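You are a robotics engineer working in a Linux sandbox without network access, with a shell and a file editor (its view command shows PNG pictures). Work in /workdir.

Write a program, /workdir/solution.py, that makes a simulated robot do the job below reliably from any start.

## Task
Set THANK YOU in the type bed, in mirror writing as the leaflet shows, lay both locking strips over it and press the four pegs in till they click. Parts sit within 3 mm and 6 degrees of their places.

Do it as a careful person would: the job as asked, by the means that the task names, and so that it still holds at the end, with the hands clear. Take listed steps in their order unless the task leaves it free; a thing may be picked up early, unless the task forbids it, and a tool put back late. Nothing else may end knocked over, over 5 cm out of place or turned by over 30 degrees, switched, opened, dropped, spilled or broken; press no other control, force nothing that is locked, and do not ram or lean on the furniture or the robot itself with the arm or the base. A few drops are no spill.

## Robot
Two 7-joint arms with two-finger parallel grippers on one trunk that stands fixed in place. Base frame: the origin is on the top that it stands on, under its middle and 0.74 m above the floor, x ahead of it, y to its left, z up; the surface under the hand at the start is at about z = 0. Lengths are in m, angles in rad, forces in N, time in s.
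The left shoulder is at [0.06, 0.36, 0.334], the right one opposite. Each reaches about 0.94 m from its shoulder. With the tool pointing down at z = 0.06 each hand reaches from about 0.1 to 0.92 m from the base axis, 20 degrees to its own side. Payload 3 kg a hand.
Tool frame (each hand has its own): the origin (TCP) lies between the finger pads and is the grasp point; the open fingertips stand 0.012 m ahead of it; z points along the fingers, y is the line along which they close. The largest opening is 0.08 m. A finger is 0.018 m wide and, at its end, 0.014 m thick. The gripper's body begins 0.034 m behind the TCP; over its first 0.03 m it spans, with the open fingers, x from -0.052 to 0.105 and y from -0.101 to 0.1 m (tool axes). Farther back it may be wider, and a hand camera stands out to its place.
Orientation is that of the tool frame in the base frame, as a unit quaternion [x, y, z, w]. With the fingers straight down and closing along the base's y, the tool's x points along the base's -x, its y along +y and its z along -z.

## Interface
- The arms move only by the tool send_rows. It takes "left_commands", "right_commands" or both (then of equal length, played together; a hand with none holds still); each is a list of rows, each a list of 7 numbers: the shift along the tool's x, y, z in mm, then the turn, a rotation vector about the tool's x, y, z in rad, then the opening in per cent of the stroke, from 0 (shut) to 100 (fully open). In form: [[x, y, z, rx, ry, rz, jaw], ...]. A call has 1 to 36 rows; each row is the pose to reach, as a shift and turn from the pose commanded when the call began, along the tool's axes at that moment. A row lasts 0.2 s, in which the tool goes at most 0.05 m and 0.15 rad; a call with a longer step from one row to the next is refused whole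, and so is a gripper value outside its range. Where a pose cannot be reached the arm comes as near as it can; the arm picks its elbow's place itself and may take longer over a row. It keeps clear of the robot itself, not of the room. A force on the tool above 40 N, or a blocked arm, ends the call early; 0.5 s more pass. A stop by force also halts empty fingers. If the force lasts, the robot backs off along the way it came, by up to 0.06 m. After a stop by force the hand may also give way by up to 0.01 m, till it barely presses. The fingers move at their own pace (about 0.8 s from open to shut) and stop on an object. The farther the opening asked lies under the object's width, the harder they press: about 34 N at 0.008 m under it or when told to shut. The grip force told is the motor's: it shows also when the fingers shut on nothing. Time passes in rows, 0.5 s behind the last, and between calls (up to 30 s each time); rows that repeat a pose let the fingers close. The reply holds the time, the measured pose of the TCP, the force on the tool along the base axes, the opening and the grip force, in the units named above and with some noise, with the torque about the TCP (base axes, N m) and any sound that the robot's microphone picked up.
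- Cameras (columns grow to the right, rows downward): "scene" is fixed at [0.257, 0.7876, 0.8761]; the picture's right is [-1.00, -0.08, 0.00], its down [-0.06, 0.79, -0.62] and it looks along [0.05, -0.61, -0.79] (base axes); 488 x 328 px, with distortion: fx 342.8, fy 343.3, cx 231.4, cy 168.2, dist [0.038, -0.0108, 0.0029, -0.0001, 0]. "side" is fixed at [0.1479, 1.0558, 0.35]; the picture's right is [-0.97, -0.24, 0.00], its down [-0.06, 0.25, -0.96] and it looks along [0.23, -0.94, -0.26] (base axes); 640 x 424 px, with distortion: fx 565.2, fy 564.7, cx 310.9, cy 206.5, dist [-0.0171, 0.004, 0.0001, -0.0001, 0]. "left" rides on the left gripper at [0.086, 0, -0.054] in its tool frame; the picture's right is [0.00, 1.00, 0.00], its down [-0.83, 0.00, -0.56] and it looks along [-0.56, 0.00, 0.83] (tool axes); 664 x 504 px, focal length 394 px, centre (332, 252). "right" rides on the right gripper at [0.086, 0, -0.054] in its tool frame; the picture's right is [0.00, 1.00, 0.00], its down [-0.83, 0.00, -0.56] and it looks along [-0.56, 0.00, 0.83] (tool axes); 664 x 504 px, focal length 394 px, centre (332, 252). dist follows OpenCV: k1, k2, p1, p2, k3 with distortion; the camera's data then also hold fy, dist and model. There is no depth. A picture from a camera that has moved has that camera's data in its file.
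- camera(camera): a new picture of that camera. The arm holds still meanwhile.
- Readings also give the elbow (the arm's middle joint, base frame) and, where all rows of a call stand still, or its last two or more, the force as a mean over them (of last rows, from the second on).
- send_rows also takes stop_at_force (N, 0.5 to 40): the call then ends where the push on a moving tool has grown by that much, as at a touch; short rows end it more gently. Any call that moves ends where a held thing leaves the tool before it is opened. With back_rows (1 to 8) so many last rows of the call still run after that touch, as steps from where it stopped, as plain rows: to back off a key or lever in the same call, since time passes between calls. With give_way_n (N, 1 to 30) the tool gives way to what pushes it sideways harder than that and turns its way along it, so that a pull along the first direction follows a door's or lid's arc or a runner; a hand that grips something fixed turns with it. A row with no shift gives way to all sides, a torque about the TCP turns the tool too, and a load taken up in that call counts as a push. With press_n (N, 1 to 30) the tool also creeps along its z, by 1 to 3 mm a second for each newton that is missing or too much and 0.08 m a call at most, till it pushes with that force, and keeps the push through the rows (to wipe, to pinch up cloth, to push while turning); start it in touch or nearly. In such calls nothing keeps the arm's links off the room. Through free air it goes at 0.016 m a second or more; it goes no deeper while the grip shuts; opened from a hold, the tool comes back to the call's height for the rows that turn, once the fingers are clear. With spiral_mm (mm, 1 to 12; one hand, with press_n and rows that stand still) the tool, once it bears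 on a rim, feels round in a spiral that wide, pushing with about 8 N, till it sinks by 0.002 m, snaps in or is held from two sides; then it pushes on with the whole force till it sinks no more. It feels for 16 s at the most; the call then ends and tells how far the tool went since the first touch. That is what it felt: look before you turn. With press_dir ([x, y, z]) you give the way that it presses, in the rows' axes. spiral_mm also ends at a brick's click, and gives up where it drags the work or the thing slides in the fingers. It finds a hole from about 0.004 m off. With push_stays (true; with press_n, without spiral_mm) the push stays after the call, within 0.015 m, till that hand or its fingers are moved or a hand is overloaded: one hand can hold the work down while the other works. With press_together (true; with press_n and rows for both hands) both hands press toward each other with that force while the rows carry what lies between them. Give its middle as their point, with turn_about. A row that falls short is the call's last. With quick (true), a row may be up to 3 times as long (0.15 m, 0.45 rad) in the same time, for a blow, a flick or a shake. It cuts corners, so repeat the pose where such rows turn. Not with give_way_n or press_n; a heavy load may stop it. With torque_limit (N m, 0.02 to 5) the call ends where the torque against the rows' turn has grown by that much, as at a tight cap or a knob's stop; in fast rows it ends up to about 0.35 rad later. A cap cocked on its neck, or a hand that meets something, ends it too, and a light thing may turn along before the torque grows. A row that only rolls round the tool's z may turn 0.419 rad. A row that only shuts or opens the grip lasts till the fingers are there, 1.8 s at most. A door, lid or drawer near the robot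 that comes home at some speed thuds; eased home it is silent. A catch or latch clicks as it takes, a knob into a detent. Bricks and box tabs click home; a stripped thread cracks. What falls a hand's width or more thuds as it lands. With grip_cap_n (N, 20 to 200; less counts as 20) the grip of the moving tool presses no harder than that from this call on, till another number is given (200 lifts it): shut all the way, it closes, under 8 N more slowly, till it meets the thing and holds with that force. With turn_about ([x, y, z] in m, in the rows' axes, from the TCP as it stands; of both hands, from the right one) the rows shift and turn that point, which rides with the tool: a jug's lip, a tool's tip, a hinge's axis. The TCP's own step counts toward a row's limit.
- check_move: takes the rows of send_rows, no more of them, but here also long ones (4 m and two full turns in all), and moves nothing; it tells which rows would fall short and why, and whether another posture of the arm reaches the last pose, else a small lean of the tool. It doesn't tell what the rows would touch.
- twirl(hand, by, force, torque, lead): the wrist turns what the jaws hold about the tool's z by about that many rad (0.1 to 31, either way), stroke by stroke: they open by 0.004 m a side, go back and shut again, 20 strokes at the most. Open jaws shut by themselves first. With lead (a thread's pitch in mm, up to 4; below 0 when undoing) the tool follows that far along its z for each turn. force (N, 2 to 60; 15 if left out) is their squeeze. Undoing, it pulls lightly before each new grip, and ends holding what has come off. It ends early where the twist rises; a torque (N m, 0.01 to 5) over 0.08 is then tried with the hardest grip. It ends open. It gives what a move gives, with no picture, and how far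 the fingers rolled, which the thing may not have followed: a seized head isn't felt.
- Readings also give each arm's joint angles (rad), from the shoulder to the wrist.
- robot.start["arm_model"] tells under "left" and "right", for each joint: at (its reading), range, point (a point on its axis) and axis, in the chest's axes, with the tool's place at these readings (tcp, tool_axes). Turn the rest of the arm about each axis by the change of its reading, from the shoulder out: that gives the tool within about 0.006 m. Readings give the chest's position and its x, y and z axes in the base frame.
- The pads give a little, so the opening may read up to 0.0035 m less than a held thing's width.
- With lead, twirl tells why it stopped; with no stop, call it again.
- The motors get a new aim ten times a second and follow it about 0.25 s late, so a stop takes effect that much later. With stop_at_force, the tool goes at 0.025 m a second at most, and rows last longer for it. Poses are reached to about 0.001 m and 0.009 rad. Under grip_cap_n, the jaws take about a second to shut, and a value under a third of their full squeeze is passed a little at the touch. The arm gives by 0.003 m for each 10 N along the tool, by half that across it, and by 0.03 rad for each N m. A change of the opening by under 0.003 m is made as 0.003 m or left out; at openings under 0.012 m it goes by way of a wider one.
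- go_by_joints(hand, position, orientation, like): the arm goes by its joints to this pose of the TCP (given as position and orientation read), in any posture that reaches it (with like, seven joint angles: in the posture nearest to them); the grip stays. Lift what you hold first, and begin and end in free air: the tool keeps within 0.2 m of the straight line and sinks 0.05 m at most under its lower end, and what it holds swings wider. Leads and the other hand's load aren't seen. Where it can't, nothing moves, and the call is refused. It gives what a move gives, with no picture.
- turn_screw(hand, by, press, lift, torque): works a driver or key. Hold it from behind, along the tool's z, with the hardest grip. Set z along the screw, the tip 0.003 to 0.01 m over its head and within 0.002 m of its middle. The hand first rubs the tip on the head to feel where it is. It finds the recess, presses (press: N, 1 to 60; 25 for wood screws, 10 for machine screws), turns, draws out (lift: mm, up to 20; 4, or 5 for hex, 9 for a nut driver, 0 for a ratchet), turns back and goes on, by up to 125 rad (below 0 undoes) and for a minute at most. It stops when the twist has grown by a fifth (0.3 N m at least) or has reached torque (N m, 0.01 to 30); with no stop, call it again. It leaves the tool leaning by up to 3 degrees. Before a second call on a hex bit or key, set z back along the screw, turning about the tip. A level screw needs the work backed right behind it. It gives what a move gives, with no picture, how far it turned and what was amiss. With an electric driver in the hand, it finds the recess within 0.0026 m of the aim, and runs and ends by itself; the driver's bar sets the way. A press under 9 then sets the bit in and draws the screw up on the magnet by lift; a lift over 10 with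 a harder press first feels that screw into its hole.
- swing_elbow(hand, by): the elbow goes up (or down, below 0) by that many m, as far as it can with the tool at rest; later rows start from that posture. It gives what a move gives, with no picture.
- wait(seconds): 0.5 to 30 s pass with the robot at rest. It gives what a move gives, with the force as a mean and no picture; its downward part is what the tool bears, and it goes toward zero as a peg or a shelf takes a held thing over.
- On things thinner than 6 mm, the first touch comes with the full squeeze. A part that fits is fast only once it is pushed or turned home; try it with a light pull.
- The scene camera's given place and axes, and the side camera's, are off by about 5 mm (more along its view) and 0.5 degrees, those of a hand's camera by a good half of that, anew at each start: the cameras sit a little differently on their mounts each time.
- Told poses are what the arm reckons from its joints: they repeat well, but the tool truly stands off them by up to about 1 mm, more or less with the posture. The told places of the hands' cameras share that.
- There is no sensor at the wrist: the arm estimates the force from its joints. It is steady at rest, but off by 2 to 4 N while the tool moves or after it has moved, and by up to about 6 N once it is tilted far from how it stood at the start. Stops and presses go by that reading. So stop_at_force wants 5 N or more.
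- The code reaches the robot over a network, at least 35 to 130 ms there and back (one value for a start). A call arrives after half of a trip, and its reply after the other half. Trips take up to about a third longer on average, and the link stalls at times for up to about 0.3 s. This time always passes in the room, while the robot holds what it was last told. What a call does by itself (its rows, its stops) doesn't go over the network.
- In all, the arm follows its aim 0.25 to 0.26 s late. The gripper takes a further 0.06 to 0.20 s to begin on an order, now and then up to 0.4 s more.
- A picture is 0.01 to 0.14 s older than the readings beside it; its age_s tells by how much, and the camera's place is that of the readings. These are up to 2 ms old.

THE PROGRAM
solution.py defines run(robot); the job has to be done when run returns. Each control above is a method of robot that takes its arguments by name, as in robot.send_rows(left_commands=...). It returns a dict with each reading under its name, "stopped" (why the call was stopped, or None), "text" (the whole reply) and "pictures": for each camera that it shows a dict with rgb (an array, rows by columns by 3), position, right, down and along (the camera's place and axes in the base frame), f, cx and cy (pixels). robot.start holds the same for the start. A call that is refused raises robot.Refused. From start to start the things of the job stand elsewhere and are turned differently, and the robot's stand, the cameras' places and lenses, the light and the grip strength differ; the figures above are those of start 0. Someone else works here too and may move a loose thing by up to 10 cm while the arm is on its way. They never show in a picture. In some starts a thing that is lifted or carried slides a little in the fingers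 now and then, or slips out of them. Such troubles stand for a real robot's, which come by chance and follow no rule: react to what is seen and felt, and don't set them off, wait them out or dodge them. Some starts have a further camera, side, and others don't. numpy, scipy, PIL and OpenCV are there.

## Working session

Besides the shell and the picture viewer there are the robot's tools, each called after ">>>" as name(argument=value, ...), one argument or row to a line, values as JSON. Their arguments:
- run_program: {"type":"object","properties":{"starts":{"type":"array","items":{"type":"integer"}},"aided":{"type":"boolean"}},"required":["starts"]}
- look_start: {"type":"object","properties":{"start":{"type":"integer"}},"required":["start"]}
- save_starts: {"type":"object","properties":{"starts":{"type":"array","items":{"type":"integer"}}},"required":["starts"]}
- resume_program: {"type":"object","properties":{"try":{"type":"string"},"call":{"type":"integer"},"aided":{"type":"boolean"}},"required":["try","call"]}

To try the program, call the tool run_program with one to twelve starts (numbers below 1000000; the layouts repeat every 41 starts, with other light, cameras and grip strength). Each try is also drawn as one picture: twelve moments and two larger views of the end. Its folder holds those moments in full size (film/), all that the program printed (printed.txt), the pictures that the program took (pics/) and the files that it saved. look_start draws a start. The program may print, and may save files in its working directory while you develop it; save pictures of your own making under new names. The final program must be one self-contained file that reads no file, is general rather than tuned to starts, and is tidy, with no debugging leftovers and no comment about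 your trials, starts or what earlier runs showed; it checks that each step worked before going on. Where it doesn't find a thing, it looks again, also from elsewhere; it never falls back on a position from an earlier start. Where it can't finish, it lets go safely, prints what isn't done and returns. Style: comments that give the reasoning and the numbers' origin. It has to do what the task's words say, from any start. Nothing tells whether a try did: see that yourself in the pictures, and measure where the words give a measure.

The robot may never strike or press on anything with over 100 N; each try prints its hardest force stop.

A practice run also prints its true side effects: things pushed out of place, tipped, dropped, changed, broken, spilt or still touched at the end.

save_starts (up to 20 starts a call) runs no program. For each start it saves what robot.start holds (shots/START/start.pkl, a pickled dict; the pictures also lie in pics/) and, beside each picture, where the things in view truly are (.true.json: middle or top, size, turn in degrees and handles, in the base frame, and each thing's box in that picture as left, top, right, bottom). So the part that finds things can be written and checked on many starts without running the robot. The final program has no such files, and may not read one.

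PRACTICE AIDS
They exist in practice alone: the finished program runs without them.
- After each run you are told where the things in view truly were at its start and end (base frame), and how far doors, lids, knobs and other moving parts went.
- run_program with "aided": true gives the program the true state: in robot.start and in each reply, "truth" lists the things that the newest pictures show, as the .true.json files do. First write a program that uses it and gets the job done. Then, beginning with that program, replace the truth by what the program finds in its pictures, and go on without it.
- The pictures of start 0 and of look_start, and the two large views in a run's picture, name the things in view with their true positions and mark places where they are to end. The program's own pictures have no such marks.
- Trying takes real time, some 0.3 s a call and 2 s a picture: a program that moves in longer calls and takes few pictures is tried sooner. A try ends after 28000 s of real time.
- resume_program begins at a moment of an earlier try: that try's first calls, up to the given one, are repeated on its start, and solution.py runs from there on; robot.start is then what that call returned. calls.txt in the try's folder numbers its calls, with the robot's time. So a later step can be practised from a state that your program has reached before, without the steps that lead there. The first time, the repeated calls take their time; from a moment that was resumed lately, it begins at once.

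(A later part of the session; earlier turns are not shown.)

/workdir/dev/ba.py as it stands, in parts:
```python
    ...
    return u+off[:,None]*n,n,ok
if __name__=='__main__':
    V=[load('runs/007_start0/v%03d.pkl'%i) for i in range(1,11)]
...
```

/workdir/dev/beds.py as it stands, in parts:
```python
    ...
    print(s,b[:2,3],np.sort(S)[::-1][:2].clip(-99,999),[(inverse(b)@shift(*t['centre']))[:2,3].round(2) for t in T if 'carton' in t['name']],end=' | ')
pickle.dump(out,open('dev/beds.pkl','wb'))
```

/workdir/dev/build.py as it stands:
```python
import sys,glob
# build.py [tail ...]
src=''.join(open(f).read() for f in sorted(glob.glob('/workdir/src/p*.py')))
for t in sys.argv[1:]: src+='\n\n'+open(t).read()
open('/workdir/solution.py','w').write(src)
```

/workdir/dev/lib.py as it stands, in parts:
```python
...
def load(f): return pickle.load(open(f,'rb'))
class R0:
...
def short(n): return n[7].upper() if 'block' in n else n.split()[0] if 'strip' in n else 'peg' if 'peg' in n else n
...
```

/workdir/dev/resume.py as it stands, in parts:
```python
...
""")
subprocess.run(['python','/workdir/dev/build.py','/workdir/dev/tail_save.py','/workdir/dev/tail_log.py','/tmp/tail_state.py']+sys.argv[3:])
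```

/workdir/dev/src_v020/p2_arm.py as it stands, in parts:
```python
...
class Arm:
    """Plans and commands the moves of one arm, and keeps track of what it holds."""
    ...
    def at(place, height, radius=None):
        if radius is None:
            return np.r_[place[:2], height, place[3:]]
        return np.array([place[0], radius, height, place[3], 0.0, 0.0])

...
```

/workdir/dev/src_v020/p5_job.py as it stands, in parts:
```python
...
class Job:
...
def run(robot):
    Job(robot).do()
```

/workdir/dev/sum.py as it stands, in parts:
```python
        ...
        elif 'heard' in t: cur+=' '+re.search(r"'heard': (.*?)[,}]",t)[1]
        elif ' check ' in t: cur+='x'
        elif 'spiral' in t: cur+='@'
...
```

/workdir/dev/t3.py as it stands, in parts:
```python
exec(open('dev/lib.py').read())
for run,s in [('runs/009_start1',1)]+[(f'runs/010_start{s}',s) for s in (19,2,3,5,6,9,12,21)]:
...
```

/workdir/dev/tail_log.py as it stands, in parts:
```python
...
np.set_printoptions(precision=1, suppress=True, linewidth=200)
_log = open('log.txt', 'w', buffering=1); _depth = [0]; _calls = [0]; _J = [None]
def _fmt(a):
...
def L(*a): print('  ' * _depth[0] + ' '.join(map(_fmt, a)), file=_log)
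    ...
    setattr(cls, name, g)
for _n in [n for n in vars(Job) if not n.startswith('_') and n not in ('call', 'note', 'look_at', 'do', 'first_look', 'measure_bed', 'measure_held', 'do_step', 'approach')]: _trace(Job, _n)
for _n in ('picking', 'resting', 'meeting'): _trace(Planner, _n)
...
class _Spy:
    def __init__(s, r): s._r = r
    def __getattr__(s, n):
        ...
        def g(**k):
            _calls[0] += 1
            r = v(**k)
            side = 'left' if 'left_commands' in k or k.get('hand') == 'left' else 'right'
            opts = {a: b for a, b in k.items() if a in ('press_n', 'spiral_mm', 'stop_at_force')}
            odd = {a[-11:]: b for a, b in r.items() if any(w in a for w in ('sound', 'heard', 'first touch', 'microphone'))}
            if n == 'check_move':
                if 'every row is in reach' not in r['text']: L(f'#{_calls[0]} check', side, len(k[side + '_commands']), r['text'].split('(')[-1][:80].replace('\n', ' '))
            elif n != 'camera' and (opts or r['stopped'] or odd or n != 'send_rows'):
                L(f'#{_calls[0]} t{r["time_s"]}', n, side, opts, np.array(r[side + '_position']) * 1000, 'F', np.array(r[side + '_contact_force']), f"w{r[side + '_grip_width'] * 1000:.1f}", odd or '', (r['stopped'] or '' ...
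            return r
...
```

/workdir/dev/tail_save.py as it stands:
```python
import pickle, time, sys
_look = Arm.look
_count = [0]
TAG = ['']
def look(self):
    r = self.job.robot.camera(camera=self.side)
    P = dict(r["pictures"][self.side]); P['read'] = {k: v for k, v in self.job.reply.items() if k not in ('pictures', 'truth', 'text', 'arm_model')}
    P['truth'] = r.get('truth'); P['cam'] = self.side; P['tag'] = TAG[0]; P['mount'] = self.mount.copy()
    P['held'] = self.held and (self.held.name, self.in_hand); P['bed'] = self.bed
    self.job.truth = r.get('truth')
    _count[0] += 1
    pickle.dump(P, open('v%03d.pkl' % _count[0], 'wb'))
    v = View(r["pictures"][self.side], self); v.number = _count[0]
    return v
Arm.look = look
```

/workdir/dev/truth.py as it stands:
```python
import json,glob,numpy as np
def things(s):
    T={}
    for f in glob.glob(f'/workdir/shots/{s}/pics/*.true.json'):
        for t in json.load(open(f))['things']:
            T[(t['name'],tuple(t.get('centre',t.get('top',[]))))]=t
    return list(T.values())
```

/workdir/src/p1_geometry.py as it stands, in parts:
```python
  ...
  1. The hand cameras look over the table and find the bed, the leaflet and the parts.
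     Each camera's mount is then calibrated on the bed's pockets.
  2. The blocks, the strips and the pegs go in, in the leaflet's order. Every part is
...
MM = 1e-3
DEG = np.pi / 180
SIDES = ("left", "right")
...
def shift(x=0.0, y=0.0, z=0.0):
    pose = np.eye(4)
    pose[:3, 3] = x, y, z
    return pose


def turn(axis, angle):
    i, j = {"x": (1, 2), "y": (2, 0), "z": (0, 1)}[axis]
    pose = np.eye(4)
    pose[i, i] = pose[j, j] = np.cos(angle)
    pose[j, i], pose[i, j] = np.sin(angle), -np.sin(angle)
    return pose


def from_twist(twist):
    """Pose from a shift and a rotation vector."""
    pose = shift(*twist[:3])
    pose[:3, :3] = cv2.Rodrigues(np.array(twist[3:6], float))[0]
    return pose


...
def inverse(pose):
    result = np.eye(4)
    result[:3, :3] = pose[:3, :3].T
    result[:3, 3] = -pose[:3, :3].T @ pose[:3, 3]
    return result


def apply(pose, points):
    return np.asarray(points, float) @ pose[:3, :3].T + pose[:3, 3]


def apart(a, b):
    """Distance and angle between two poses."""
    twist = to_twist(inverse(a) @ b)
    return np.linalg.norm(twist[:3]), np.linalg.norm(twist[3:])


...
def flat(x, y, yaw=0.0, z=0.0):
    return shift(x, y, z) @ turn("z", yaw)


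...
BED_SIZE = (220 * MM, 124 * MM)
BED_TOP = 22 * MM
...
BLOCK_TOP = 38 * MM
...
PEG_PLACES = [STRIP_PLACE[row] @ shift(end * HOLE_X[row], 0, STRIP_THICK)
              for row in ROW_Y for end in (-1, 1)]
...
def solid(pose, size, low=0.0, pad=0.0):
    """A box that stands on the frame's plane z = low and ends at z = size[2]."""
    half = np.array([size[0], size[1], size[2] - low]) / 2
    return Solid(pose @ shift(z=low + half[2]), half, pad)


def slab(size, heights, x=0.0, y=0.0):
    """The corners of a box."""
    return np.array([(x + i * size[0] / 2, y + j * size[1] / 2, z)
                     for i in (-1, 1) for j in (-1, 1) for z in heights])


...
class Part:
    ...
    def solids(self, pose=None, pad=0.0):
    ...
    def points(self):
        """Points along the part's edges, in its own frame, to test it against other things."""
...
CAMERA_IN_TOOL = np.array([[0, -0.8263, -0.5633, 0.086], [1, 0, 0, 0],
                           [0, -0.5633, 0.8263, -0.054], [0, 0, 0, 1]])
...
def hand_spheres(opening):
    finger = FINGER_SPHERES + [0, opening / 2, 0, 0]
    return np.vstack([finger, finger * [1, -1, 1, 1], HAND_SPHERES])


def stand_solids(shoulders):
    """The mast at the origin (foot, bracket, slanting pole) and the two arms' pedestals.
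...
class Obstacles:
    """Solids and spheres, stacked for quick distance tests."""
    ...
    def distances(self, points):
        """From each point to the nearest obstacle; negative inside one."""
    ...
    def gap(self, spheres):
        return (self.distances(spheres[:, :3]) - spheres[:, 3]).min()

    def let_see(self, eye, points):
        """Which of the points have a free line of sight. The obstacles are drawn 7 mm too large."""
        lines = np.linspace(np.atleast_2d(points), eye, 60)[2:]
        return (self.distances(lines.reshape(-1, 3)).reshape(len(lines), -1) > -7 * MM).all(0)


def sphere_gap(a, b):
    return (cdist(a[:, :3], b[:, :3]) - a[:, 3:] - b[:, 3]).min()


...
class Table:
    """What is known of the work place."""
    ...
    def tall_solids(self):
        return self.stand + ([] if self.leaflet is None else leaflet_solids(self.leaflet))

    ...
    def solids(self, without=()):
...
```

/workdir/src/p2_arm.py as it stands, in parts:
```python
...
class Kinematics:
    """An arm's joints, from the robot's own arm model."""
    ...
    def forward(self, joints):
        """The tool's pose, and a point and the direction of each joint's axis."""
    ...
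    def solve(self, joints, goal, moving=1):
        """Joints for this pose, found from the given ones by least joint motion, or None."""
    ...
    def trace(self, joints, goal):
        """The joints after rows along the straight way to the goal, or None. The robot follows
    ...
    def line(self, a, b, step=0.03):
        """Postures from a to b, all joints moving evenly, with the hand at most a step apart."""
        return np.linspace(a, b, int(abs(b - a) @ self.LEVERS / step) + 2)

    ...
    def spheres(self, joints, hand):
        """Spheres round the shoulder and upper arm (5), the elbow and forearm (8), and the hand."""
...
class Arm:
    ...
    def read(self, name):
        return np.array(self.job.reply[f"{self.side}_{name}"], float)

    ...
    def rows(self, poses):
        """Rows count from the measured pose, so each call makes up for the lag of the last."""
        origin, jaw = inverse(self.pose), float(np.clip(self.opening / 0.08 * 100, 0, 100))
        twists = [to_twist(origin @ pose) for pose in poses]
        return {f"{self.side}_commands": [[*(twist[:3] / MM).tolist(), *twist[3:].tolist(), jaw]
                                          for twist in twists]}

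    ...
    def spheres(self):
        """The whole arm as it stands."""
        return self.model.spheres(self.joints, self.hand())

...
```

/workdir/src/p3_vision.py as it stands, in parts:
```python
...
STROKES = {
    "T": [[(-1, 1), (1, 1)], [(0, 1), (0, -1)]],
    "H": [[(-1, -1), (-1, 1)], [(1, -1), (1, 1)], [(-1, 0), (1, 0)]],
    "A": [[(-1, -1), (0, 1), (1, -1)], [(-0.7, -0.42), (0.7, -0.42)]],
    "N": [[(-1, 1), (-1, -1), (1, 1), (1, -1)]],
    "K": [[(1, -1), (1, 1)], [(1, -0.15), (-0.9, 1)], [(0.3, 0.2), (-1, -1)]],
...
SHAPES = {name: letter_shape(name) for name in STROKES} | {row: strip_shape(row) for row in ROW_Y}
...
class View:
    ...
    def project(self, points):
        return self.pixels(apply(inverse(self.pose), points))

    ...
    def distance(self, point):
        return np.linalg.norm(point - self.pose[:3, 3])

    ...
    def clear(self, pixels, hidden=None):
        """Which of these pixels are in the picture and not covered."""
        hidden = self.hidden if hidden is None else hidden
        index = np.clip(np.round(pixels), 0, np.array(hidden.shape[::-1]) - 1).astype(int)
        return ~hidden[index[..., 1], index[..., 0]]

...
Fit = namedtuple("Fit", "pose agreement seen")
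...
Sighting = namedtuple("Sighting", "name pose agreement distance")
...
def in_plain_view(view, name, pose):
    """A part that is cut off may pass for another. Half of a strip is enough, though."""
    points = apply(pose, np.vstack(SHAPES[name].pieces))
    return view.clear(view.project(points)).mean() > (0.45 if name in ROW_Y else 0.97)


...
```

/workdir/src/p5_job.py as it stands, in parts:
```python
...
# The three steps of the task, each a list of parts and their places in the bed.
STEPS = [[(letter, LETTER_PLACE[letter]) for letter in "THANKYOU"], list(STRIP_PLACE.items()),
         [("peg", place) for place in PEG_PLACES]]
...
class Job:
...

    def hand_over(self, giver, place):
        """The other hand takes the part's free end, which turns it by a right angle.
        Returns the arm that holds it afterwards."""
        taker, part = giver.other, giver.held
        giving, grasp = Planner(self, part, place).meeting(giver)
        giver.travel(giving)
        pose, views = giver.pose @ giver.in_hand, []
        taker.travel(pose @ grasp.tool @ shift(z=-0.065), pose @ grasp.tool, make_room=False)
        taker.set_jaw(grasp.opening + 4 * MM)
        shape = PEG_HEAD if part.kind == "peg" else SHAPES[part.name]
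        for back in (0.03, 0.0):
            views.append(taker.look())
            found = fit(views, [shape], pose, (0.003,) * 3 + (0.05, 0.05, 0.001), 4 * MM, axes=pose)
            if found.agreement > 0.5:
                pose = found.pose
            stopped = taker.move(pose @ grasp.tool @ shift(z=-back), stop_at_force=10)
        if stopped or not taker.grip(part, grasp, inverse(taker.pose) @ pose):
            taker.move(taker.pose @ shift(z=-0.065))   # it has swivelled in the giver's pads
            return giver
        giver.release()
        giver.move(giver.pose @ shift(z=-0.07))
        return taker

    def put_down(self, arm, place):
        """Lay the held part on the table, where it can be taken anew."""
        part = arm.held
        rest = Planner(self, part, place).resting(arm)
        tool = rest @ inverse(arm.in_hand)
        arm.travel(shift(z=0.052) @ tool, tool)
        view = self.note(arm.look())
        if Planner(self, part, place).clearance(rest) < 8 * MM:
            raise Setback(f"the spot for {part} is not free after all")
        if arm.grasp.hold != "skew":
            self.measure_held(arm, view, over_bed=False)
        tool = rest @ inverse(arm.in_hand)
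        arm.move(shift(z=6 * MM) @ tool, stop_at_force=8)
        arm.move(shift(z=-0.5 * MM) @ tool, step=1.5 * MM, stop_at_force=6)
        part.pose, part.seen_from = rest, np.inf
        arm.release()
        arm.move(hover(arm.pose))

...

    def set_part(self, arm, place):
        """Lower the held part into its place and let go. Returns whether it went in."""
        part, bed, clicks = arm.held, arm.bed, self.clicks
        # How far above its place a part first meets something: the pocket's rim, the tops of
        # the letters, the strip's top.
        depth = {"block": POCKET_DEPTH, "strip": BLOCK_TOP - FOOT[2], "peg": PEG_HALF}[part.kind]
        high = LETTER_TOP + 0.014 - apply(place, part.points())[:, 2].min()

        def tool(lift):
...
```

```bash
cd /workdir; grep -n -A12 "def allows" dev/src_v020/p2_arm.py; cat dev/tail_probe.py | head -60; ls runs | tail -12; ls runs/021*; cat runs/021*/printed.txt | head -50; python - <<'E'
import pickle
S=pickle.load(open('shots/0/start.pkl','rb'))
print({k:(type(v).__name__ if k in('pictures','arm_model','text') else v) for k,v in S.items()})
print({k:{a:(b.shape if hasattr(b,'shape') and b.ndim>1 else b) for a,b in v.items()} for k,v in S['pictures'].items()}['left'])
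E
```

```text
166:    def allows(self, poses):
167-        """Ask the robot whether it would get through these poses."""
168-        picked = poses[::-int(np.ceil(len(poses) / 36))][::-1]
169-        try:
170-            answer = self.job.robot.check_move(**self.rows(picked))
171-        except self.job.robot.Refused:
172-            return False
173-        return f"{self.side} hand would fall short" not in answer
174-
175-    def send(self, poses, **options):
176-        """Run through these poses, one a row. Returns why the arm stopped early, or None."""
177-        # 20 rows turn less than half a turn, so their rotation vectors do not flip.
178-        for first in range(0, len(poses), 20):
import pickle,re
def run(robot):
    job = Job(robot); L, R = job.arms
    job.table.leaflet = flat(0.664, 0.2, -90 * DEG) @ shift(y=-0.0965)
    for arm in job.arms: job.first_look(arm)
    rnd = np.random.default_rng(1); out = []
    for actor, other in ((R, L), (L, R)):
        other.travel(other.model.from_polar([other.outward * 70 * DEG, 0.33, 0.42, 0, 0, 0]), past_other=True)
        actor.travel(tool_pose((0.36, 0.0, 0.2), -actor.outward * 0.8), past_other=True)
        n = 0
        while n < 330:
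            ped = (other if rnd.random() < 0.6 else actor).model.shoulder
            b = rnd.uniform(-115, 70) * DEG * np.sign(ped[1]); z = rnd.choice([0.014, 0.03, 0.03, 0.08])
            yaw = rnd.uniform(-np.pi, np.pi); pitch = rnd.choice([0, 0, 0, -15, -30, 15, 30, 45]) * DEG
            poses = [tool_pose((*(ped[:2] + r * np.array([np.cos(b), np.sin(b)])), z), yaw, pitch) for r in np.arange(0.27, 0.1, -0.007)]
            Q = [actor.model.posture(p) for p in poses[::6]]
            if Q[0] is None or Q[2] is None: continue
            lead = actor.model.sweep(actor.model.polar(actor.pose, actor.joints), actor.model.polar(poses[0]), coarse=1)
            lead = lead[::-int(np.ceil(len(lead) / 10))][::-1]
            try: r = robot.check_move(**actor.rows(lead + poses))
            except robot.Refused: continue
            n += 1
            out.append((actor.side, actor.joints, other.joints, lead, poses, r.get(actor.side + ' hand would fall short')))
        actor.travel(actor.model.from_polar([actor.outward * 70 * DEG, 0.33, 0.42, 0, 0, 0]), past_other=True)
    pickle.dump(out, open('probe.pkl', 'wb'))
014_start0
015_start0
015_start1
016_start1
017_start3
018_start3
019_start3
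020_start0
020_start1
020_start19
020_start38
021_start0
calls.txt
film
film.png
pics
printed.txt
solution.py
 [0, 0.45, 0.3, 0, 0, 0] dq [-0.08 -0.3  -0.06  0.33  0.   -0.03 -0.14] dt 1.4 qerr [ 0.01  0.   -0.01 -0.   -0.    0.    0.  ] perr 0.6 mm 0.000 None
time_s: 1.4
left_position: [0.5017, 0.2898, 0.3495]
left_orientation: [0.001, 1.0, 0.0, 0.0]
left_contact_force: [-0.1, 0.1, -0.3]
left_ft_torque: [-0.03, -0.02, 0.01]
left_grip_width: 0.08
left_grasp_force: 0.1
left_joint angles: [0.077, -0.316, 0.075, 2.363, 0.026, 1.094, 0.136]
left_elbow: [0.040
 [0, 0.45, 0.3, 0.3, 0, 0] dq [-0.01 -0.    0.01  0.    0.   -0.   -0.3 ] dt 1.2 qerr [ 0.05  0.   -0.05 -0.   -0.01  0.    0.01] perr 0.2 mm 0.001 None
 [0, 0.45, 0.3, 2.5, 0, 0] dq [-0.05 -0.    0.05  0.    0.01 -0.   -2.21] dt 3.7 qerr [ 0.03  0.   -0.03 -0.   -0.01 -0.    0.01] perr 0.3 mm 0.003 None
 [0, 0.45, 0.3, -1.5, 0, 0] dq [-0.04 -0.    0.03  0.    0.01  0.    3.99] dt 6.2 qerr [-0.01  0.    0.01 -0.    0.   -0.   -0.  ] perr 0.7 mm 0.004 None
 [0, 0.45, 0.3, 3.3, 0, 0] dq [ 0.01 -0.   -0.01  0.   -0.    0.   -4.8 ] dt 7.1 qerr [ 0.03 -0.   -0.03  0.   -0.01 -0.    0.  ] perr 0.6 mm 0.005 None
 [0.9, 0.45, 0.3, 0, 0, 0] dq [ 0.87  0.    0.03 -0.    0.01  0.    3.3 ] dt 5.2 qerr [-0.06  0.    0.06 -0.    0.02  0.   -0.01] perr 0.8 mm 0.004 None
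 [-0.9, 0.45, 0.3, 0, 0, 0] dq [-1.74 -0.   -0.06  0.   -0.02 -0.    0.01] dt 3.6 qerr [ 0.05  0.   -0.04 -0.   -0.01 -0.    0.01] perr 0.1 mm 0.005 None
wide [0.9, 0.45, 0.3, 0, 0, 0] dq [ 1.75 -0.    0.04  0.    0.01  0.   -0.01] dt 3.6 qerr [-0.07 -0.    0.07  0.    0.02 -0.   -0.02] perr 0.6 mm 0.004 None
 [0.3, 0.45, 0.3, 0, 0, 0] dq [-0.53  0.   -0.07 -0.   -0.02  0.    0.02] dt 1.7 qerr [-0. -0.  0.  0. -0. -0.  0.] perr 0.8 mm 0.004 None
 [0.3, 0.5, 0.1, 0, 0, 0] dq [ 0.    0.54 -0.   -0.04  0.   -0.49 -0.  ] dt 1.7 qerr [-0.01 -0.    0.01 -0.   -0.01 -0.    0.01] perr 0.2 mm 0.004 None
 [0.6, 0.5, 0.065, 1, 0, 0] dq [ 0.31  0.09 -0.01 -0.01  0.01 -0.08 -1.01] dt 2.1 qerr [ 0.02 -0.   -0.02  0.    0.01 -0.   -0.01] perr 0.4 mm 0.003 None
 [0.3, 0.45, 0.065, -1, 0, 0] dq [-0.32 -0.09  0.02  0.17 -0.01 -0.08  2.01] dt 3.4 qerr [ 0.01 -0.   -0.01  0.    0.   -0.   -0.  ] perr 0.3 mm 0.006 None
 [0.3, 0.45, 0.07, -1, 0.02, 0] dq [-0.02 -0.01  0.02 -0.    0.04  0.03 -0.04] dt 0.9 qerr [-0.01 -0.    0.01  0.   -0.   -0.   -0.  ] perr 0.4 mm 0.003 None
 [0.3, 0.452, 0.07, -1, 0.02, 0] dq [ 0.01  0.   -0.01 -0.01  0.    0.    0.  ] dt 0.7 qerr [-0.01  0.    0.01 -0.   -0.   -0.   -0.  ] perr 0.2 mm 0.003 None
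handover [0.88, 0.5, 0.14, 0.7, -0.8, 0] dq [ 0.52 -0.11  0.   -0.05  1.79  0.2  -3.41] dt 5.4 qerr [-0.09  0.    0.09 -0.   -0.   -0.01 -0.  ] perr 0.4 mm 0.002 None
 [0.5, 0.45, 0.09, -0.3, 0, 0] dq [-0.22  0.05 -0.1   0.08 -1.83 -0.15  2.76] dt 4.4 qerr [ 0.04  0.   -0.03 -0.    0.02  0.01 -0.02] perr 0.6 mm 0.005 None
 [0.5, 0.3, 0.4, 0, 0.6, 0] dq [-0.04 -0.61  0.03 -0.28 -0.02  1.49 -0.28] dt 2.8 qerr [-0.01 -0.    0.01  0.    0.   -0.    0.  ] perr 0.5 mm 0.004 None
 [0.6, 0.6, 0.1, 0, 0, 0] dq [ 0.11  0.9  -0.01 -0.25 -0.   -1.25  0.  ] dt 2.5 qerr [-0.02  0.    0.02  0.   -0.02 -0.    0.01] perr 0.2 mm 0.004 None
 [0.3, 0.35, 0.1, 0, 0, 0] dq [-0.28 -0.52 -0.02  0.85  0.02 -0.33 -0.01] dt 2.2 qerr [ 0.09 -0.   -0.1   0.   -0.01 -0.01  0.01] perr 0.8 mm 0.005 None
 [0.3, 0.45, 0.2, 0, 0, 0] dq [-0.09 -0.05  0.1  -0.34  0.01  0.39 -0.01] dt 1.3 qerr [ 0.09  0.   -0.09 -0.   -0.01  0.    0.01] perr 0.5 mm 0.002 None
drifted [ 0.5   0.27  0.26  2.21  0.12  0.93 -2.62] [ 0.19 -0.26  0.62] upright [ 0.78  0.26 -0.03  2.2   0.21  0.94 -2.69]
time_s: 68.0
left_position: [0.5017, 0.2903, 0.3495]
left_orientation: [0.0, 1.0, 0.0, 0.0]
left_contact_force: [0.2, 0.0, 0.0]
left_ft_torque: [0.0, 0.0, 0.0]
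left_grip_width: 0.08
left_grasp_force: 
[ 0.5   0.27  0.26  2.21  0.12  0.93 -2.62] [ 0.19 -0.26  0.62] 1.0 (np.float64(0.00029999999999998756), np.float64(0.001994266408040006))
{'stopped': None, 'text': 'str', 'time_s': 0.0, 'left_position': [0.5016, 0.2901, 0.3495], 'left_orientation': [0.0, 1.0, 0.0, 0.0], 'left_contact_force': [0.0, 0.0, 0.0], 'left_ft_torque': [0.0, 0.0, 0.0], 'left_grip_width': 0.08, 'left_grasp_force': 0.1, 'left_joint angles': [0.077, -0.316, 0.075, 2.363, 0.026, 1.094, 0.136], 'left_elbow': [0.0391, 0.3549, 0.6602], 'right_position': [0.6059, -0.2827, 0.2944], 'right_orientation': [0.0, 1.0, 0.0, 0.0], 'right_contact_force': [0.0, 0.0, 0.0], 'right_ft_torque': [0.0, 0.0, 0.0], 'right_grip_width': 0.08, 'right_grasp_force': 0.1, 'right_joint angles': [0.082, 0.049, 0.059, 2.108, -0.003, 0.984, 0.143], 'right_elbow': [0.1572, -0.3471, 0.6461], 'chest position': [0.0002, -0.0, 0.3341], 'chest axes': [[1.0, 0.0, 0.0], [0.0, 1.0, 0.0], [0.0, 0.0, 1.0]], 'pictures': 'dict', 'arm_model': 'dict'}
{'position': array([0.4158, 0.2906, 0.4045]), 'right': array([-5.e-04,  1.e+00,  4.e-04]), 'down': array([8.265e-01, 2.000e-04, 5.630e-01]), 'along': array([ 5.630e-01,  7.000e-04, -8.265e-01]), 'f': 393.7, 'cx': 332.0, 'cy': 252.0, 'age_s': 0.036, 'rgb': (504, 664, 3)}
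```

```bash
cd /workdir; python - <<'E'
exec(open('dev/truth.py').read())
for t in things(0): print(t)
E
grep -h " check " runs/020*/log.txt | head -10
```

```text
{'name': 'letter t block', 'centre': [0.382, 0.247, 0.019], 'size': [0.024, 0.028, 0.037], 'yaw': -94.0, 'tilt': 0, 'foot_top_z': [0.0, 0.037]}
{'name': 'letter h block', 'centre': [0.29, -0.015, 0.019], 'size': [0.024, 0.028, 0.037], 'yaw': 174.0, 'tilt': 0, 'foot_top_z': [0.0, 0.037]}
{'name': 'letter a block', 'centre': [0.429, 0.376, 0.019], 'size': [0.024, 0.028, 0.037], 'yaw': 89.0, 'tilt': 0, 'foot_top_z': [0.0, 0.037], 'box': [416, 0, 452, 14]}
{'name': 'letter n block', 'centre': [0.449, -0.023, 0.019], 'size': [0.024, 0.028, 0.037], 'yaw': 23.0, 'tilt': 0, 'foot_top_z': [0.0, 0.037]}
{'name': 'letter k block', 'centre': [0.141, 0.199, 0.019], 'size': [0.024, 0.028, 0.037], 'yaw': -81.0, 'tilt': 0, 'foot_top_z': [0.0, 0.037]}
{'name': 'long locking strip', 'centre': [0.33, 0.424, 0.004], 'size': [0.204, 0.038, 0.008], 'yaw': 95.0, 'tilt': 0, 'foot_top_z': [0.0, 0.008]}
{'name': 'letter y block', 'centre': [0.264, -0.176, 0.019], 'size': [0.024, 0.028, 0.037], 'yaw': -162.0, 'tilt': 0, 'foot_top_z': [0.0, 0.037]}
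{'name': 'letter o block', 'centre': [0.187, 0.322, 0.019], 'size': [0.024, 0.028, 0.037], 'yaw': -32.0, 'tilt': 0, 'foot_top_z': [0.0, 0.037]}
{'name': 'letter u block', 'centre': [0.08, 0.042, 0.019], 'size': [0.024, 0.028, 0.037], 'yaw': 19.0, 'tilt': 0, 'foot_top_z': [0.0, 0.037]}
{'name': 'short locking strip', 'centre': [0.417, 0.127, 0.004], 'size': [0.144, 0.038, 0.008], 'yaw': -38.0, 'tilt': 0, 'foot_top_z': [0.0, 0.008], 'box': [86, 0, 159, 69]}
{'name': 'locking peg', 'centre': [0.452, 0.255, 0.009], 'size': [0.018, 0.018, 0.024], 'yaw': 30.0, 'tilt': 90, 'foot_top_z': [0.0, 0.018], 'box': [277, 9, 303, 43]}
{'name': 'locking peg', 'centre': [0.341, 0.222, 0.009], 'size': [0.018, 0.018, 0.024], 'yaw': 92.0, 'tilt': 90, 'foot_top_z': [0.0, 0.018]}
{'name': 'locking peg', 'centre': [0.077, -0.214, 0.009], 'size': [0.018, 0.018, 0.024], 'yaw': 158.0, 'tilt': 90, 'foot_top_z': [0.0, 0.018]}
{'name': 'locking peg', 'centre': [0.515, -0.07, 0.009], 'size': [0.018, 0.018, 0.024], 'yaw': -60.0, 'tilt': 90, 'foot_top_z': [0.0, 0.018]}
{'name': 'leaflet', 'centre': [0.605, 0.252, 0.133], 'size': [0.42, 0.193, 0.265], 'yaw': -91.0, 'tilt': 0, 'foot_top_z': [0.0, 0.265], 'box': [0, 91, 590, 441]}
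{'name': 'carton of blank cards', 'centre': [0.64, -0.47, 0.035], 'size': [0.16, 0.115, 0.07], 'yaw': -83.0, 'tilt': 0, 'foot_top_z': [0.0, 0.07]}
    #549 check left 30 row 30: the arm would meet the robot's body; short by 0.029 m and 0.017 rad; no 
    #550 check left 25 row 25: the arm would meet the robot's body; short by 0.02 m and 0.0 rad; no cle
    #551 check left 23 row 23: the arm would meet the robot's body; short by 0.02 m and 0.0 rad; no cle
    #552 check left 30 row 30: the arm would meet the robot's body; short by 0.014 m and 0.017 rad; no 
    #238 check right 25 row 23: the arm would meet the other arm; short by 0.003 m and 0.035 rad; anothe
    #239 check right 27 row 24: the arm would meet the other arm; short by 0.003 m and 0.035 rad; anothe
    #240 check right 31 row 30: the arm would meet the other arm; short by 0.015 m and 0.105 rad; anothe
    #241 check right 19 row 18: the arm would meet the other arm; short by 0.024 m and 0.017 rad; anothe
    #614 check left 35 row 23: the arm would meet the other arm; short by 0.011 m and 0.017 rad; no cle
    #615 check left 20 row 14: the arm would meet the other arm; short by 0.056 m and 0.105 rad; no cle
```

```bash
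cd /workdir; cat > dev/mock.py <<'E'
# mock.py <flip> <trouble rate> [layouts] : kinematic robot with fake vision
exec(open('dev/lib.py').read()); exec(open('dev/truth.py').read())
import os, traceback
B=load('dev/beds.pkl'); B[0]=(flat(0.26,0.15,-np.pi/2),B[0][1])
W=None; VERB=int(os.environ.get('V',0))
class Thing(Part):
    holder=None; rel=None
class Mock:
    class Refused(Exception): pass
    def __init__(s,k,flip,rate):
        s.start=dict(R0(k).start); s.rate=rate; s.rnd=np.random.default_rng(k*7+flip)
        chest=shift(*s.start['chest position']); chest[:3,:3]=np.array(s.start['chest axes']).T
        s.K={a:Kinematics(s.start['arm_model'][a],chest) for a in SIDES}
        s.F={a:Kinematics(s.start['arm_model'][a],chest) for a in SIDES}
        for a in SIDES: s.F[a].low,s.F[a].high=np.array(s.start['arm_model'][a]['range']).T
        s.q={a:np.array(s.start[a+'_joint angles']) for a in SIDES}; s.w={a:0.08 for a in SIDES}; s.ask={a:0.08 for a in SIDES}
        s.T=Table(stand_solids([s.K[a].shoulder for a in SIDES])); s.T.bed,s.T.leaflet=B[k]; s.t=0; s.n={}; s.notes=[]; s.worst={}; s.rack=None
        for t in things(k):
            n=short(t['name']); x,y,_=t.get('centre',t.get('top')); yaw=t['yaw']*DEG
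            if 'rack' in t['name']: s.T.rack=flat(x,y,yaw); continue
            if n in SHAPES: s.T.parts.append(Thing(n,flat(x,y,yaw+flip*np.pi,0.009)@turn('y',np.pi/2) if n=='peg' else flat(x,y,yaw)))
        s.missing=[n for n,c in [(n,1) for n in list('THANKYOU')+['long','short']]+[('peg',4)] for _ in range(c-sum(p.name==n for p in s.T.parts))]
        for n in s.missing:
            p=Thing(n,None); s.drop(p,apply(s.T.bed,(0.2,0,0)),0.3); s.T.parts.append(p)
    def drop(s,p,at,r):
        for _ in range(500):
            xy=at[:2]+s.rnd.uniform(-r,r,2); yaw=s.rnd.uniform(0,6.3); r*=1.005
            pose=flat(*xy,yaw,0.009)@turn('y',np.pi/2) if p.name=='peg' else flat(*xy,yaw)
            if Obstacles(s.T.solids(without=[p])).distances(apply(pose,p.points())).min()>0.008: p.pose=pose; return
    def pose(s,a): return s.K[a].forward(s.q[a])[0]
    def reply(s,stopped=None,**more):
        r=dict(stopped=stopped,time_s=s.t,**more)
        for a in SIDES:
            P=s.pose(a); r[a+'_position']=P[:3,3]; r[a+'_orientation']=Rotation.from_matrix(P[:3,:3]).as_quat(); r[a+'_joint angles']=s.q[a].copy(); r[a+'_grip_width']=s.w[a]
        return r
    def sph(s,a): return s.K[a].spheres(s.q[a],hand_spheres(s.w[a]))
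    def watch(s,a,how):
        P=s.pose(a); held=[p for p in s.T.parts if p.holder and a in p.holder]
        for p in held: p.pose=P@p.holder[a]
        S=s.sph(a); o=SIDES[a=='left']
        def rec(k,g):
            if g<s.worst.get(k,(9,))[0]: s.worst[k]=(g,s.t,a)
        ob=Obstacles(s.T.solids(without=[p for p in s.T.parts if p.holder])+[solid(np.eye(4),(4,4,0),-1.)])
        rec(how+' arm',ob.gap(S[4:13])); 
        if how=='J':
            rec('J hand',ob.gap(S[13:])); rec('J other',sphere_gap(S,s.sph(o)))
            for p in held: rec('J load',ob.distances(apply(p.pose,p.points())).min())
    def count(s,n): s.n[n]=s.n.get(n,0)+1
    def go_by_joints(s,hand,position,orientation,like):
        s.count('J'); q=np.array(like); dq=abs(q-s.q[hand]).max(); a,b=s.pose(hand)[:3,3],np.array(position)
        dev=low=0
        for s.q[hand] in s.K[hand].line(s.q[hand],q,0.04)[1:]:
            s.watch(hand,'J'); p=s.pose(hand)[:3,3]; u=np.clip((p-a)@(b-a)/max((b-a)@(b-a),1e-9),0,1)
            dev=max(dev,np.linalg.norm(p-a-u*(b-a))); low=max(low,min(a[2],b[2])-p[2])
        if dev>0.2 or low>0.05: s.notes.append(f'dev{dev:.2f}/low{low:.2f}')
        s.t+=0.7+max(dq/0.75,np.linalg.norm(b-a)/0.3); s.trouble(hand)
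        return s.reply()
    def trouble(s,hand):
        if s.rnd.random()<s.rate:
            held=[p for p in s.T.parts if p.holder and hand in p.holder]
            if held and len(held[0].holder)==1:
                p=held[0]; p.holder=None; s.w[hand]=0.0; s.drop(p,p.pose[:3,3],0.05); s.notes.append('SLIP '+p.name)
            elif not held and s.rnd.random()<0.5:
                loose=[p for p in s.T.parts if not p.placed and not p.holder and p.name not in 'EL']
                tgt=getattr(s,'target',None); loose=[p for p in loose if tgt is not None and np.linalg.norm(p.pose[:3,3]-tgt.pose[:3,3])<0.01] or loose
                if loose: p=loose[s.rnd.integers(len(loose))]; s.drop(p,p.pose[:3,3],0.07); s.notes.append('MOVE '+p.name)
    def rowposes(s,k):
        a='left' if 'left_commands' in k else 'right'; R=np.array(k[a+'_commands']); P=s.pose(a)
        return a,[P@from_twist(np.r_[r[:3]*MM,r[3:6]]) for r in R],R[:,6]*0.0008
    def check_move(s,**k):
        s.count('C'); a,poses,_=s.rowposes(k); q=s.q[a]
        for P in poses:
            q=s.F[a].trace(q,P)
            if q is None: return {a+' hand would fall short':1}
        return {}
    def send_rows(s,stop_at_force=None,press_n=None,spiral_mm=None,press_dir=None,**k):
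        s.count('R'); a,poses,jaws=s.rowposes(k); last=s.pose(a); more={}
        assert 1<=len(poses)<=36
        for P in poses:
            d,an=apart(last,P)
            if d>0.0501 or an>0.1501: raise s.Refused(f'step {d} {an}')
            s.t+=max(0.2,d/0.025 if stop_at_force else 0); last=P
            q=s.F[a].solve(s.q[a],P)
            if q is None: s.notes.append('SHORT'); break
            s.q[a]=q; s.watch(a,'R')
        s.t+=0.7; P=s.pose(a)
        if spiral_mm:
            p=next(p for p in s.T.parts if p.holder and a in p.holder); s.t+=6
            s.q[a]=s.F[a].trace(s.q[a],shift(z=PEG_PLACES[0][2,3]-p.pose[2,3])@P); s.watch(a,'R'); more['heard']='snap'
        if abs(jaws[-1]-s.ask[a])>1e-6:
            s.ask[a]=jaws[-1]; s.t+=0.5
            for p in s.T.parts:
                if p.holder and a in p.holder and jaws[-1]>s.w[a]:
                    del p.holder[a]; p.placed=not p.holder and (abs(apply(inverse(s.T.bed),p.pose[:3,3])[:2])<np.array(BED_SIZE)/2).all() and p.pose[2,3]<0.04
                    if not p.holder and not p.placed and apply(p.pose,p.points())[:,2].min()>0.004: s.notes.append('DROPPED '+p.name)
            s.w[a]=jaws[-1]
            if jaws[-1]==0:
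                for p in s.T.parts:
                    if not p.placed and Obstacles(p.solids()).distances(apply(P,[(0,0,0.008)])).min()<0.001:
                        p.holder=(p.holder or {})|{a:inverse(P)@p.pose}; s.w[a]=s.grasp.width-0.001
        return s.reply(**more)
    def camera(s,camera):
        s.count('P'); s.count('P'+s.tag); C=s.pose(camera)@CAMERA_IN_TOOL
        return dict(pictures={camera:dict(rgb=np.zeros((504,664,3),np.uint8),position=C[:3,3],right=C[:3,0],down=C[:3,1],along=C[:3,2],f=394,cx=332,cy=252)})
    tag=''
def visible(view,p):
    place=p.pose[:3,3]+[0,0,BLOCK_TOP*(p.name in STROKES)]
    sol=W.T.tall_solids()+[b._replace(pad=7*MM) for o in W.T.parts if o is not p and o.kind=='block' for b in o.solids()]
    return (not p.holder and not p.placed and view.distance(place)<0.52 and Obstacles(sol,view.links).let_see(view.pose[:3,3],place+[0,0,0.005])[0] and in_plain_view(view,p.name,p.pose))
def find_bed(view):
    return Fit(W.T.bed,0.9,400) if view.clear(view.project(apply(W.T.bed,slab(BED_SIZE,[BED_TOP])))).all() else Fit(None,0,0)
def find_leaflet(views,bed): return Fit(W.T.leaflet,0.9,100)
def fit_mount(arm,views,bed):
    if len(views)<4: W.notes.append(f'cal{arm.side[0]}{len(views)}')
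    return Fit(bed,0.9,100)
def find_rack(views): return W.T.rack
def sight_parts(view,table): return [Sighting(p.name,p.pose.copy(),0.9,view.distance(p.pose[:3,3])) for p in W.T.parts if visible(view,p)]
def fit(views,shapes,pose,*a,**k):
    n=next((n for n in SHAPES if SHAPES[n] is shapes[0]),None)
    ok=n is None or any(p.name==n and np.linalg.norm(p.pose[:3,3]-pose[:3,3])<0.004 for p in W.T.parts)
    return Fit(pose.copy(),0.9 if ok else 0.2,100)
def stray_spots(view,name,table):
    known=[p for p in table.parts if p.name==name]
    return [view.project(p.pose[:3,3]+[0,0,.02*(name in STROKES)]) for p in W.T.parts if p.name==name and visible(view,p) and not any(np.linalg.norm(k.pose[:3,3]-p.pose[:3,3])<0.01 for k in known)]
def search_pose(*a): return Fit(None,0,0)
Job.shows_set=lambda self,view,name,place:any(p.name==name and np.linalg.norm(p.pose[:3,3]-(W.T.bed@place)[:3,3])<0.003 for p in W.T.parts) and bool(view.clear(view.project((W.T.bed@place)[:3,3]+[0,0,.01])))
_grip=Arm.grip
def grip(self,part,grasp,in_hand): W.grasp=grasp; return _grip(self,part,grasp,in_hand)
Arm.grip=grip
def wrapm(cls,n,sym=None):
    f=getattr(cls,n)
    def g(self,*a,**k):
        old=W.tag
        if cls is Job: W.tag=n[:4] if n in('survey','search','inspect','calibrate') else old
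        if n=='pick': W.target=a[0]
        if sym: W.notes.append(sym(self,*a))
        if VERB: print(f'{W.t:.0f}',n,getattr(self,'side',''),[str(x) if isinstance(x,(Part,str)) else x[:3,3] if isinstance(x,np.ndarray) and x.shape==(4,4) else '' for x in a],flush=True)
        try: return f(self,*a,**k)
        except Setback as e:
            if not getattr(e,'told',0): e.told=1; W.notes.append(f'[{e}]')
            if VERB: print('   !!',e)
            raise
        finally: W.tag=old
    setattr(cls,n,g)
for n in('survey','inspect','calibrate','pick','set_part','hand_over','bring'): wrapm(Job,n)
wrapm(Job,'search',lambda s,n,*a:'SEARCH'+n+'G'*(not a)); wrapm(Job,'put_down',lambda s,a,p:'~'+a.held.name); wrapm(Arm,'travel'); wrapm(Arm,'park')
def play(k,flip,rate):
    global W
    W=Mock(k,flip,rate); t=time.process_time()
    import io,contextlib
    out=io.StringIO()
    try:
        with contextlib.redirect_stdout(sys.stdout if VERB else out): run(W)
    except Exception: traceback.print_exc()
    ok=sum(p.placed for p in W.T.parts)
    print(k,'OK' if ok==14 and out.getvalue().startswith('Done') else 'FAIL '+out.getvalue(),f't{W.t:.0f} cpu{time.process_time()-t:.0f}',' '.join(f'{a}{b}' for a,b in W.n.items() if a not in 'C'),'|',' '.join(f'{a}:{b[0]*1000:.0f}'+f'@{b[1]:.0f}'*int(b[0]<0.008) for a,b in W.worst.items()),'|',' '.join(W.notes),('missing',W.missing) if W.missing else '',flush=True)
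if __name__=='__main__':
    for k in map(int,sys.argv[3:]) if len(sys.argv)>3 else range(41): play(k,int(sys.argv[1]),float(sys.argv[2]))
E
export OMP_NUM_THREADS=1 OPENBLAS_NUM_THREADS=1; time V=1 timeout 500 python dev/mock.py 0 0 0 2>&1 | tail -60
```

```text
437 travel right [array([0.417, 0.127, 0.066]), array([0.417, 0.127, 0.014])]
450 set_part  ['', array([ 0.   , -0.029,  0.026])]
450 travel right [array([0.231, 0.15 , 0.078]), array([0.231, 0.15 , 0.04 ])]
463 inspect  ['']
463 travel left [array([0.296, 0.114, 0.212])]
463 park right ['']
473 bring  ['peg', array([-0.09 ,  0.029,  0.034])]
473 pick  ['a peg', array([-0.09 ,  0.029,  0.034])]
473 travel left [array([0.442, 0.249, 0.066]), array([0.442, 0.249, 0.014])]
485 hand_over  ['', array([-0.09 ,  0.029,  0.034])]
485 travel left [array([0.42, 0.  , 0.11])]
492 travel right [array([ 0.42 , -0.068,  0.17 ]), array([ 0.42 , -0.022,  0.124])]
507 set_part  ['', array([-0.09 ,  0.029,  0.034])]
507 travel right [array([0.289, 0.24 , 0.09 ]), array([0.289, 0.24 , 0.048])]
507 park left ['']
532 bring  ['peg', array([0.09 , 0.029, 0.034])]
532 pick  ['a peg', array([0.09 , 0.029, 0.034])]
532 travel left [array([0.341, 0.222, 0.066]), array([0.341, 0.222, 0.014])]
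532 park right ['']
550 put_down  ['', array([0.09 , 0.029, 0.034])]
550 travel left [array([0.369, 0.21 , 0.066]), array([0.369, 0.21 , 0.014])]
559 pick  ['a peg', array([0.09 , 0.029, 0.034])]
559 travel right [array([0.369, 0.199, 0.07 ]), array([0.369, 0.199, 0.018])]
559 park left ['']
577 hand_over  ['', array([0.09 , 0.029, 0.034])]
577 travel right [array([0.42, 0.  , 0.11])]
581 travel left [array([0.42 , 0.07 , 0.168]), array([0.42 , 0.024, 0.122])]
596 set_part  ['', array([0.09 , 0.029, 0.034])]
596 travel left [array([0.289, 0.06 , 0.09 ]), array([0.289, 0.06 , 0.048])]
596 park right ['']
619 bring  ['peg', array([-0.06 , -0.029,  0.034])]
619 pick  ['a peg', array([-0.06 , -0.029,  0.034])]
619 travel left [array([ 0.51 , -0.06 ,  0.066]), array([ 0.51 , -0.06 ,  0.014])]
631 hand_over  ['', array([-0.06 , -0.029,  0.034])]
631 travel left [array([0.42, 0.  , 0.11])]
636 travel right [array([ 0.42 , -0.068,  0.17 ]), array([ 0.42 , -0.022,  0.124])]
651 set_part  ['', array([-0.06 , -0.029,  0.034])]
651 travel right [array([0.231, 0.21 , 0.09 ]), array([0.231, 0.21 , 0.048])]
651 park left ['']
676 bring  ['peg', array([ 0.06 , -0.029,  0.034])]
676 pick  ['a peg', array([ 0.06 , -0.029,  0.034])]
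676 travel left [array([ 0.076, -0.201,  0.068]), array([ 0.076, -0.212,  0.016])]
676 park right ['']
699 put_down  ['', array([ 0.06 , -0.029,  0.034])]
699 travel left [array([ 0.129, -0.15 ,  0.068]), array([ 0.129, -0.15 ,  0.016])]
710 pick  ['a peg', array([ 0.06 , -0.029,  0.034])]
710 travel left [array([ 0.132, -0.162,  0.066]), array([ 0.132, -0.162,  0.014])]
723 hand_over  ['', array([ 0.06 , -0.029,  0.034])]
723 travel left [array([0.42, 0.  , 0.11])]
727 travel right [array([ 0.42 , -0.068,  0.17 ]), array([ 0.42 , -0.022,  0.124])]
742 set_part  ['', array([ 0.06 , -0.029,  0.034])]
742 travel right [array([0.231, 0.09 , 0.09 ]), array([0.231, 0.09 , 0.048])]
742 park left ['']
765 inspect  ['']
765 travel left [array([0.296, 0.114, 0.212])]
765 park right ['']
Done: THANK YOU is set, both strips lie over it and all four pegs clicked.
772 park left []
776 park right []
0 FAIL  t776 cpu23 J187 P166 Pcali6 Psurv13 R228 Pinsp3 | J arm:19 J hand:15 J other:25 R arm:19 J load:14 | ~Y ~O ~U ~peg ~peg 
real	0m23.610s
user	0m22.956s
sys	0m0.270s
```

```bash
cd /workdir; python - <<'E'
s=open('dev/tail_log.py').read()
s=s.replace("'do_step', 'approach')]","'do_step', 'approach', 'scan')]")
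s=s.replace("""            r = v(**k)
""","""            before = s._last
            try: r = v(**k)
            except s._r.Refused as e:
                L(f'#{_calls[0]} REFUSED', n, str(e)[:200]); raise
            if 'time_s' in r and 'left_position' in r: s._last = r
            if n == 'go_by_joints':
                h = k['hand']; dq = abs(np.array(k['like']) - before[h + '_joint angles']).max(); d = np.linalg.norm(np.array(k['position']) - before[h + '_position'])
                took = r['time_s'] - before['time_s']; qerr = abs(np.array(k['like']) - r[h + '_joint angles']).max()
                print(_calls[0], h, f'dq {dq:.2f} d {d:.2f} took {took:.1f} qerr {qerr:.2f}', np.array(k['like']).round(2).tolist(), file=_jlog)
                if not r['stopped'] and qerr < 0.15: return r
                L('ODD joints', f'{qerr:.2f}', r['stopped'])
""")
s=s.replace("def __init__(s, r): s._r = r","def __init__(s, r): s._r = r; s._last = r.start")
s=s.replace("_depth = [0];","_jlog = open('joints.txt', 'w', buffering=1); _depth = [0];")
s=s.replace("side, len(k[side + '_commands'])","side, len(k[side + '_commands'])")
open('dev/tail_log.py','w').write(s)
s=open('dev/sum.py').read()
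s=s.replace("        elif ' check ' in t","        elif 'REFUSED' in t or 'ODD' in t: cur+='\\n   {'+t[:220]+'}'\n        elif ' check ' in t")
open('dev/sum.py','w').write(s)
E
python dev/build.py dev/tail_save.py dev/tail_log.py; export OMP_NUM_THREADS=1 OPENBLAS_NUM_THREADS=1; (python dev/mock.py 0 0 > /tmp/m0.txt 2>&1 &); python dev/mock.py 1 0 $(seq 0 12) > /tmp/m1.txt 2>&1; cat /tmp/m0.txt /tmp/m1.txt | cut -c1-420
```

```text
0 OK t776 cpu23 J187 P166 Pcali6 Psurv13 R228 Pinsp3 | J arm:19 J hand:15 J other:25 R arm:19 J load:14 | ~Y ~O ~U ~peg ~peg 
1 OK t804 cpu25 J184 P166 Pcali6 Psurv13 R228 Pinsp3 | J arm:16 J hand:7@596 J other:4@367 R arm:10 J load:14 | ~H ~A ~K ~U ~peg 
2 OK t771 cpu23 J169 P164 Pcali6 Psurv11 R228 Pinsp3 | J arm:17 J hand:17 J other:36 R arm:7@645 J load:15 | ~A ~K ~Y ~U ~peg 
3 OK t836 cpu24 J179 P173 Pcali6 Psurv12 R248 Pinsp3 | J arm:12 J hand:14 J other:-0@97 R arm:4@278 J load:14 | ~T ~N ~K ~Y ~O ~peg ~peg 
4 OK t787 cpu20 J175 P164 Pcali6 Psurv11 R228 Pinsp3 | J arm:15 J hand:18 J other:-1@278 R arm:15 J load:14 | ~H ~K ~O ~U ~short 
5 OK t755 cpu20 J155 P169 Pcali6 Psurv12 R238 Pinsp3 | J arm:7@164 J hand:8 J other:-11@149 R arm:5@145 J load:14 | ~A ~Y ~O ~U ~peg ~peg 
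6 OK t680 cpu16 J136 P156 Pcali6 Psurv11 R208 Pinsp3 | J arm:52 J hand:9 J other:43 R arm:52 J load:14 | ~N ~long ~peg 
7 OK t691 cpu18 J152 P157 Pcali6 Psurv12 R208 Pinsp3 | J arm:4@85 J hand:2@354 J other:29 R arm:4@88 J load:14 | ~U ~long ~short 
8 OK t624 cpu15 J134 P149 Pcali6 Psurv12 R188 Pinsp3 | J arm:53 J hand:4@364 J other:43 R arm:41 J load:15 | ~peg 
9 OK t657 cpu17 J139 P156 Pcali6 Psurv15 R198 Pinsp3 | J arm:42 J hand:15 J other:20 R arm:43 J load:15 | ~Y ~U 
10 OK t719 cpu20 J166 P157 Pcali6 Psurv12 R208 Pinsp3 | J arm:21 J hand:14 J other:25 R arm:10 J load:14 | ~T ~N ~peg 
11 OK t666 cpu16 J143 P153 Pcali6 Psurv12 R198 Pinsp3 | J arm:7@86 J hand:4@86 J other:31 R arm:7@89 J load:14 | ~T ~peg 
12 OK t658 cpu15 J141 P154 Pcali6 Psurv9 R208 Pinsp3 | J arm:5@165 J hand:18 J other:45 R arm:5@174 J load:14 | ~K ~Y ~long 
0 OK t799 cpu24 J190 P170 Pcali6 Psurv13 R238 Pinsp3 | J arm:19 J hand:10 J other:25 R arm:17 J load:14 | ~Y ~O ~U ~peg ~peg ~peg 
1 OK t857 cpu26 J186 P174 Pcali6 Psurv13 R248 Pinsp3 | J arm:16 J hand:7@594 J other:4@367 R arm:10 J load:14 | ~H ~A ~K ~U ~peg ~peg ~peg 
2 OK t797 cpu24 J171 P168 Pcali6 Psurv11 R238 Pinsp3 | J arm:17 J hand:17 J other:36 R arm:9 J load:15 | ~A ~K ~Y ~U ~peg ~peg 
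3 OK t835 cpu24 J180 P173 Pcali6 Psurv12 R248 Pinsp3 | J arm:12 J hand:14 J other:-0@97 R arm:4@278 J load:14 | ~T ~N ~K ~Y ~O ~peg ~peg 
4 OK t786 cpu20 J175 P164 Pcali6 Psurv11 R228 Pinsp3 | J arm:15 J hand:18 J other:-1@278 R arm:15 J load:14 | ~H ~K ~O ~U ~short 
5 OK t736 cpu21 J156 P165 Pcali6 Psurv12 R228 Pinsp3 | J arm:7@164 J hand:15 J other:-11@149 R arm:5@145 J load:14 | ~A ~Y ~O ~U ~peg 
6 OK t656 cpu15 J128 P156 Pcali6 Psurv11 R208 Pinsp3 | J arm:52 J hand:9 J other:43 R arm:52 J load:14 | ~N ~long ~peg 
7 OK t696 cpu18 J150 P157 Pcali6 Psurv12 R208 Pinsp3 | J arm:4@85 J hand:2@354 J other:29 R arm:4@88 J load:14 | ~U ~long ~short 
8 OK t596 cpu14 J129 P145 Pcali6 Psurv12 R178 Pinsp3 | J arm:56 J hand:4@375 J other:43 R arm:44 J load:15 |  
9 OK t651 cpu16 J139 P156 Pcali6 Psurv15 R198 Pinsp3 | J arm:42 J hand:15 J other:20 R arm:43 J load:15 | ~Y ~U 
10 FAIL Not done (a peg is not in its place: no hand can get at a peg). Still to be set: a peg.
 t766 cpu32 J210 P175 Pcali6 Psurv38 R191 Pinsp5 | J arm:21 J hand:14 J other:25 R arm:10 J load:14 | ~T ~N ~peg [no hand can get at a peg] [a peg is not in its place: no hand can get at a peg] [no hand can get at a peg] [a peg is not in its place: no hand can get at a peg] [no hand can get at a peg] [a peg is not in its place: no hand can get at a peg] 
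11 OK t681 cpu16 J148 P153 Pcali6 Psurv12 R198 Pinsp3 | J arm:7@86 J hand:4@86 J other:31 R arm:7@89 J load:14 | ~T ~peg 
12 OK t655 cpu15 J140 P154 Pcali6 Psurv9 R208 Pinsp3 | J arm:5@165 J hand:15 J other:45 R arm:5@174 J load:14 | ~K ~Y ~long 
```

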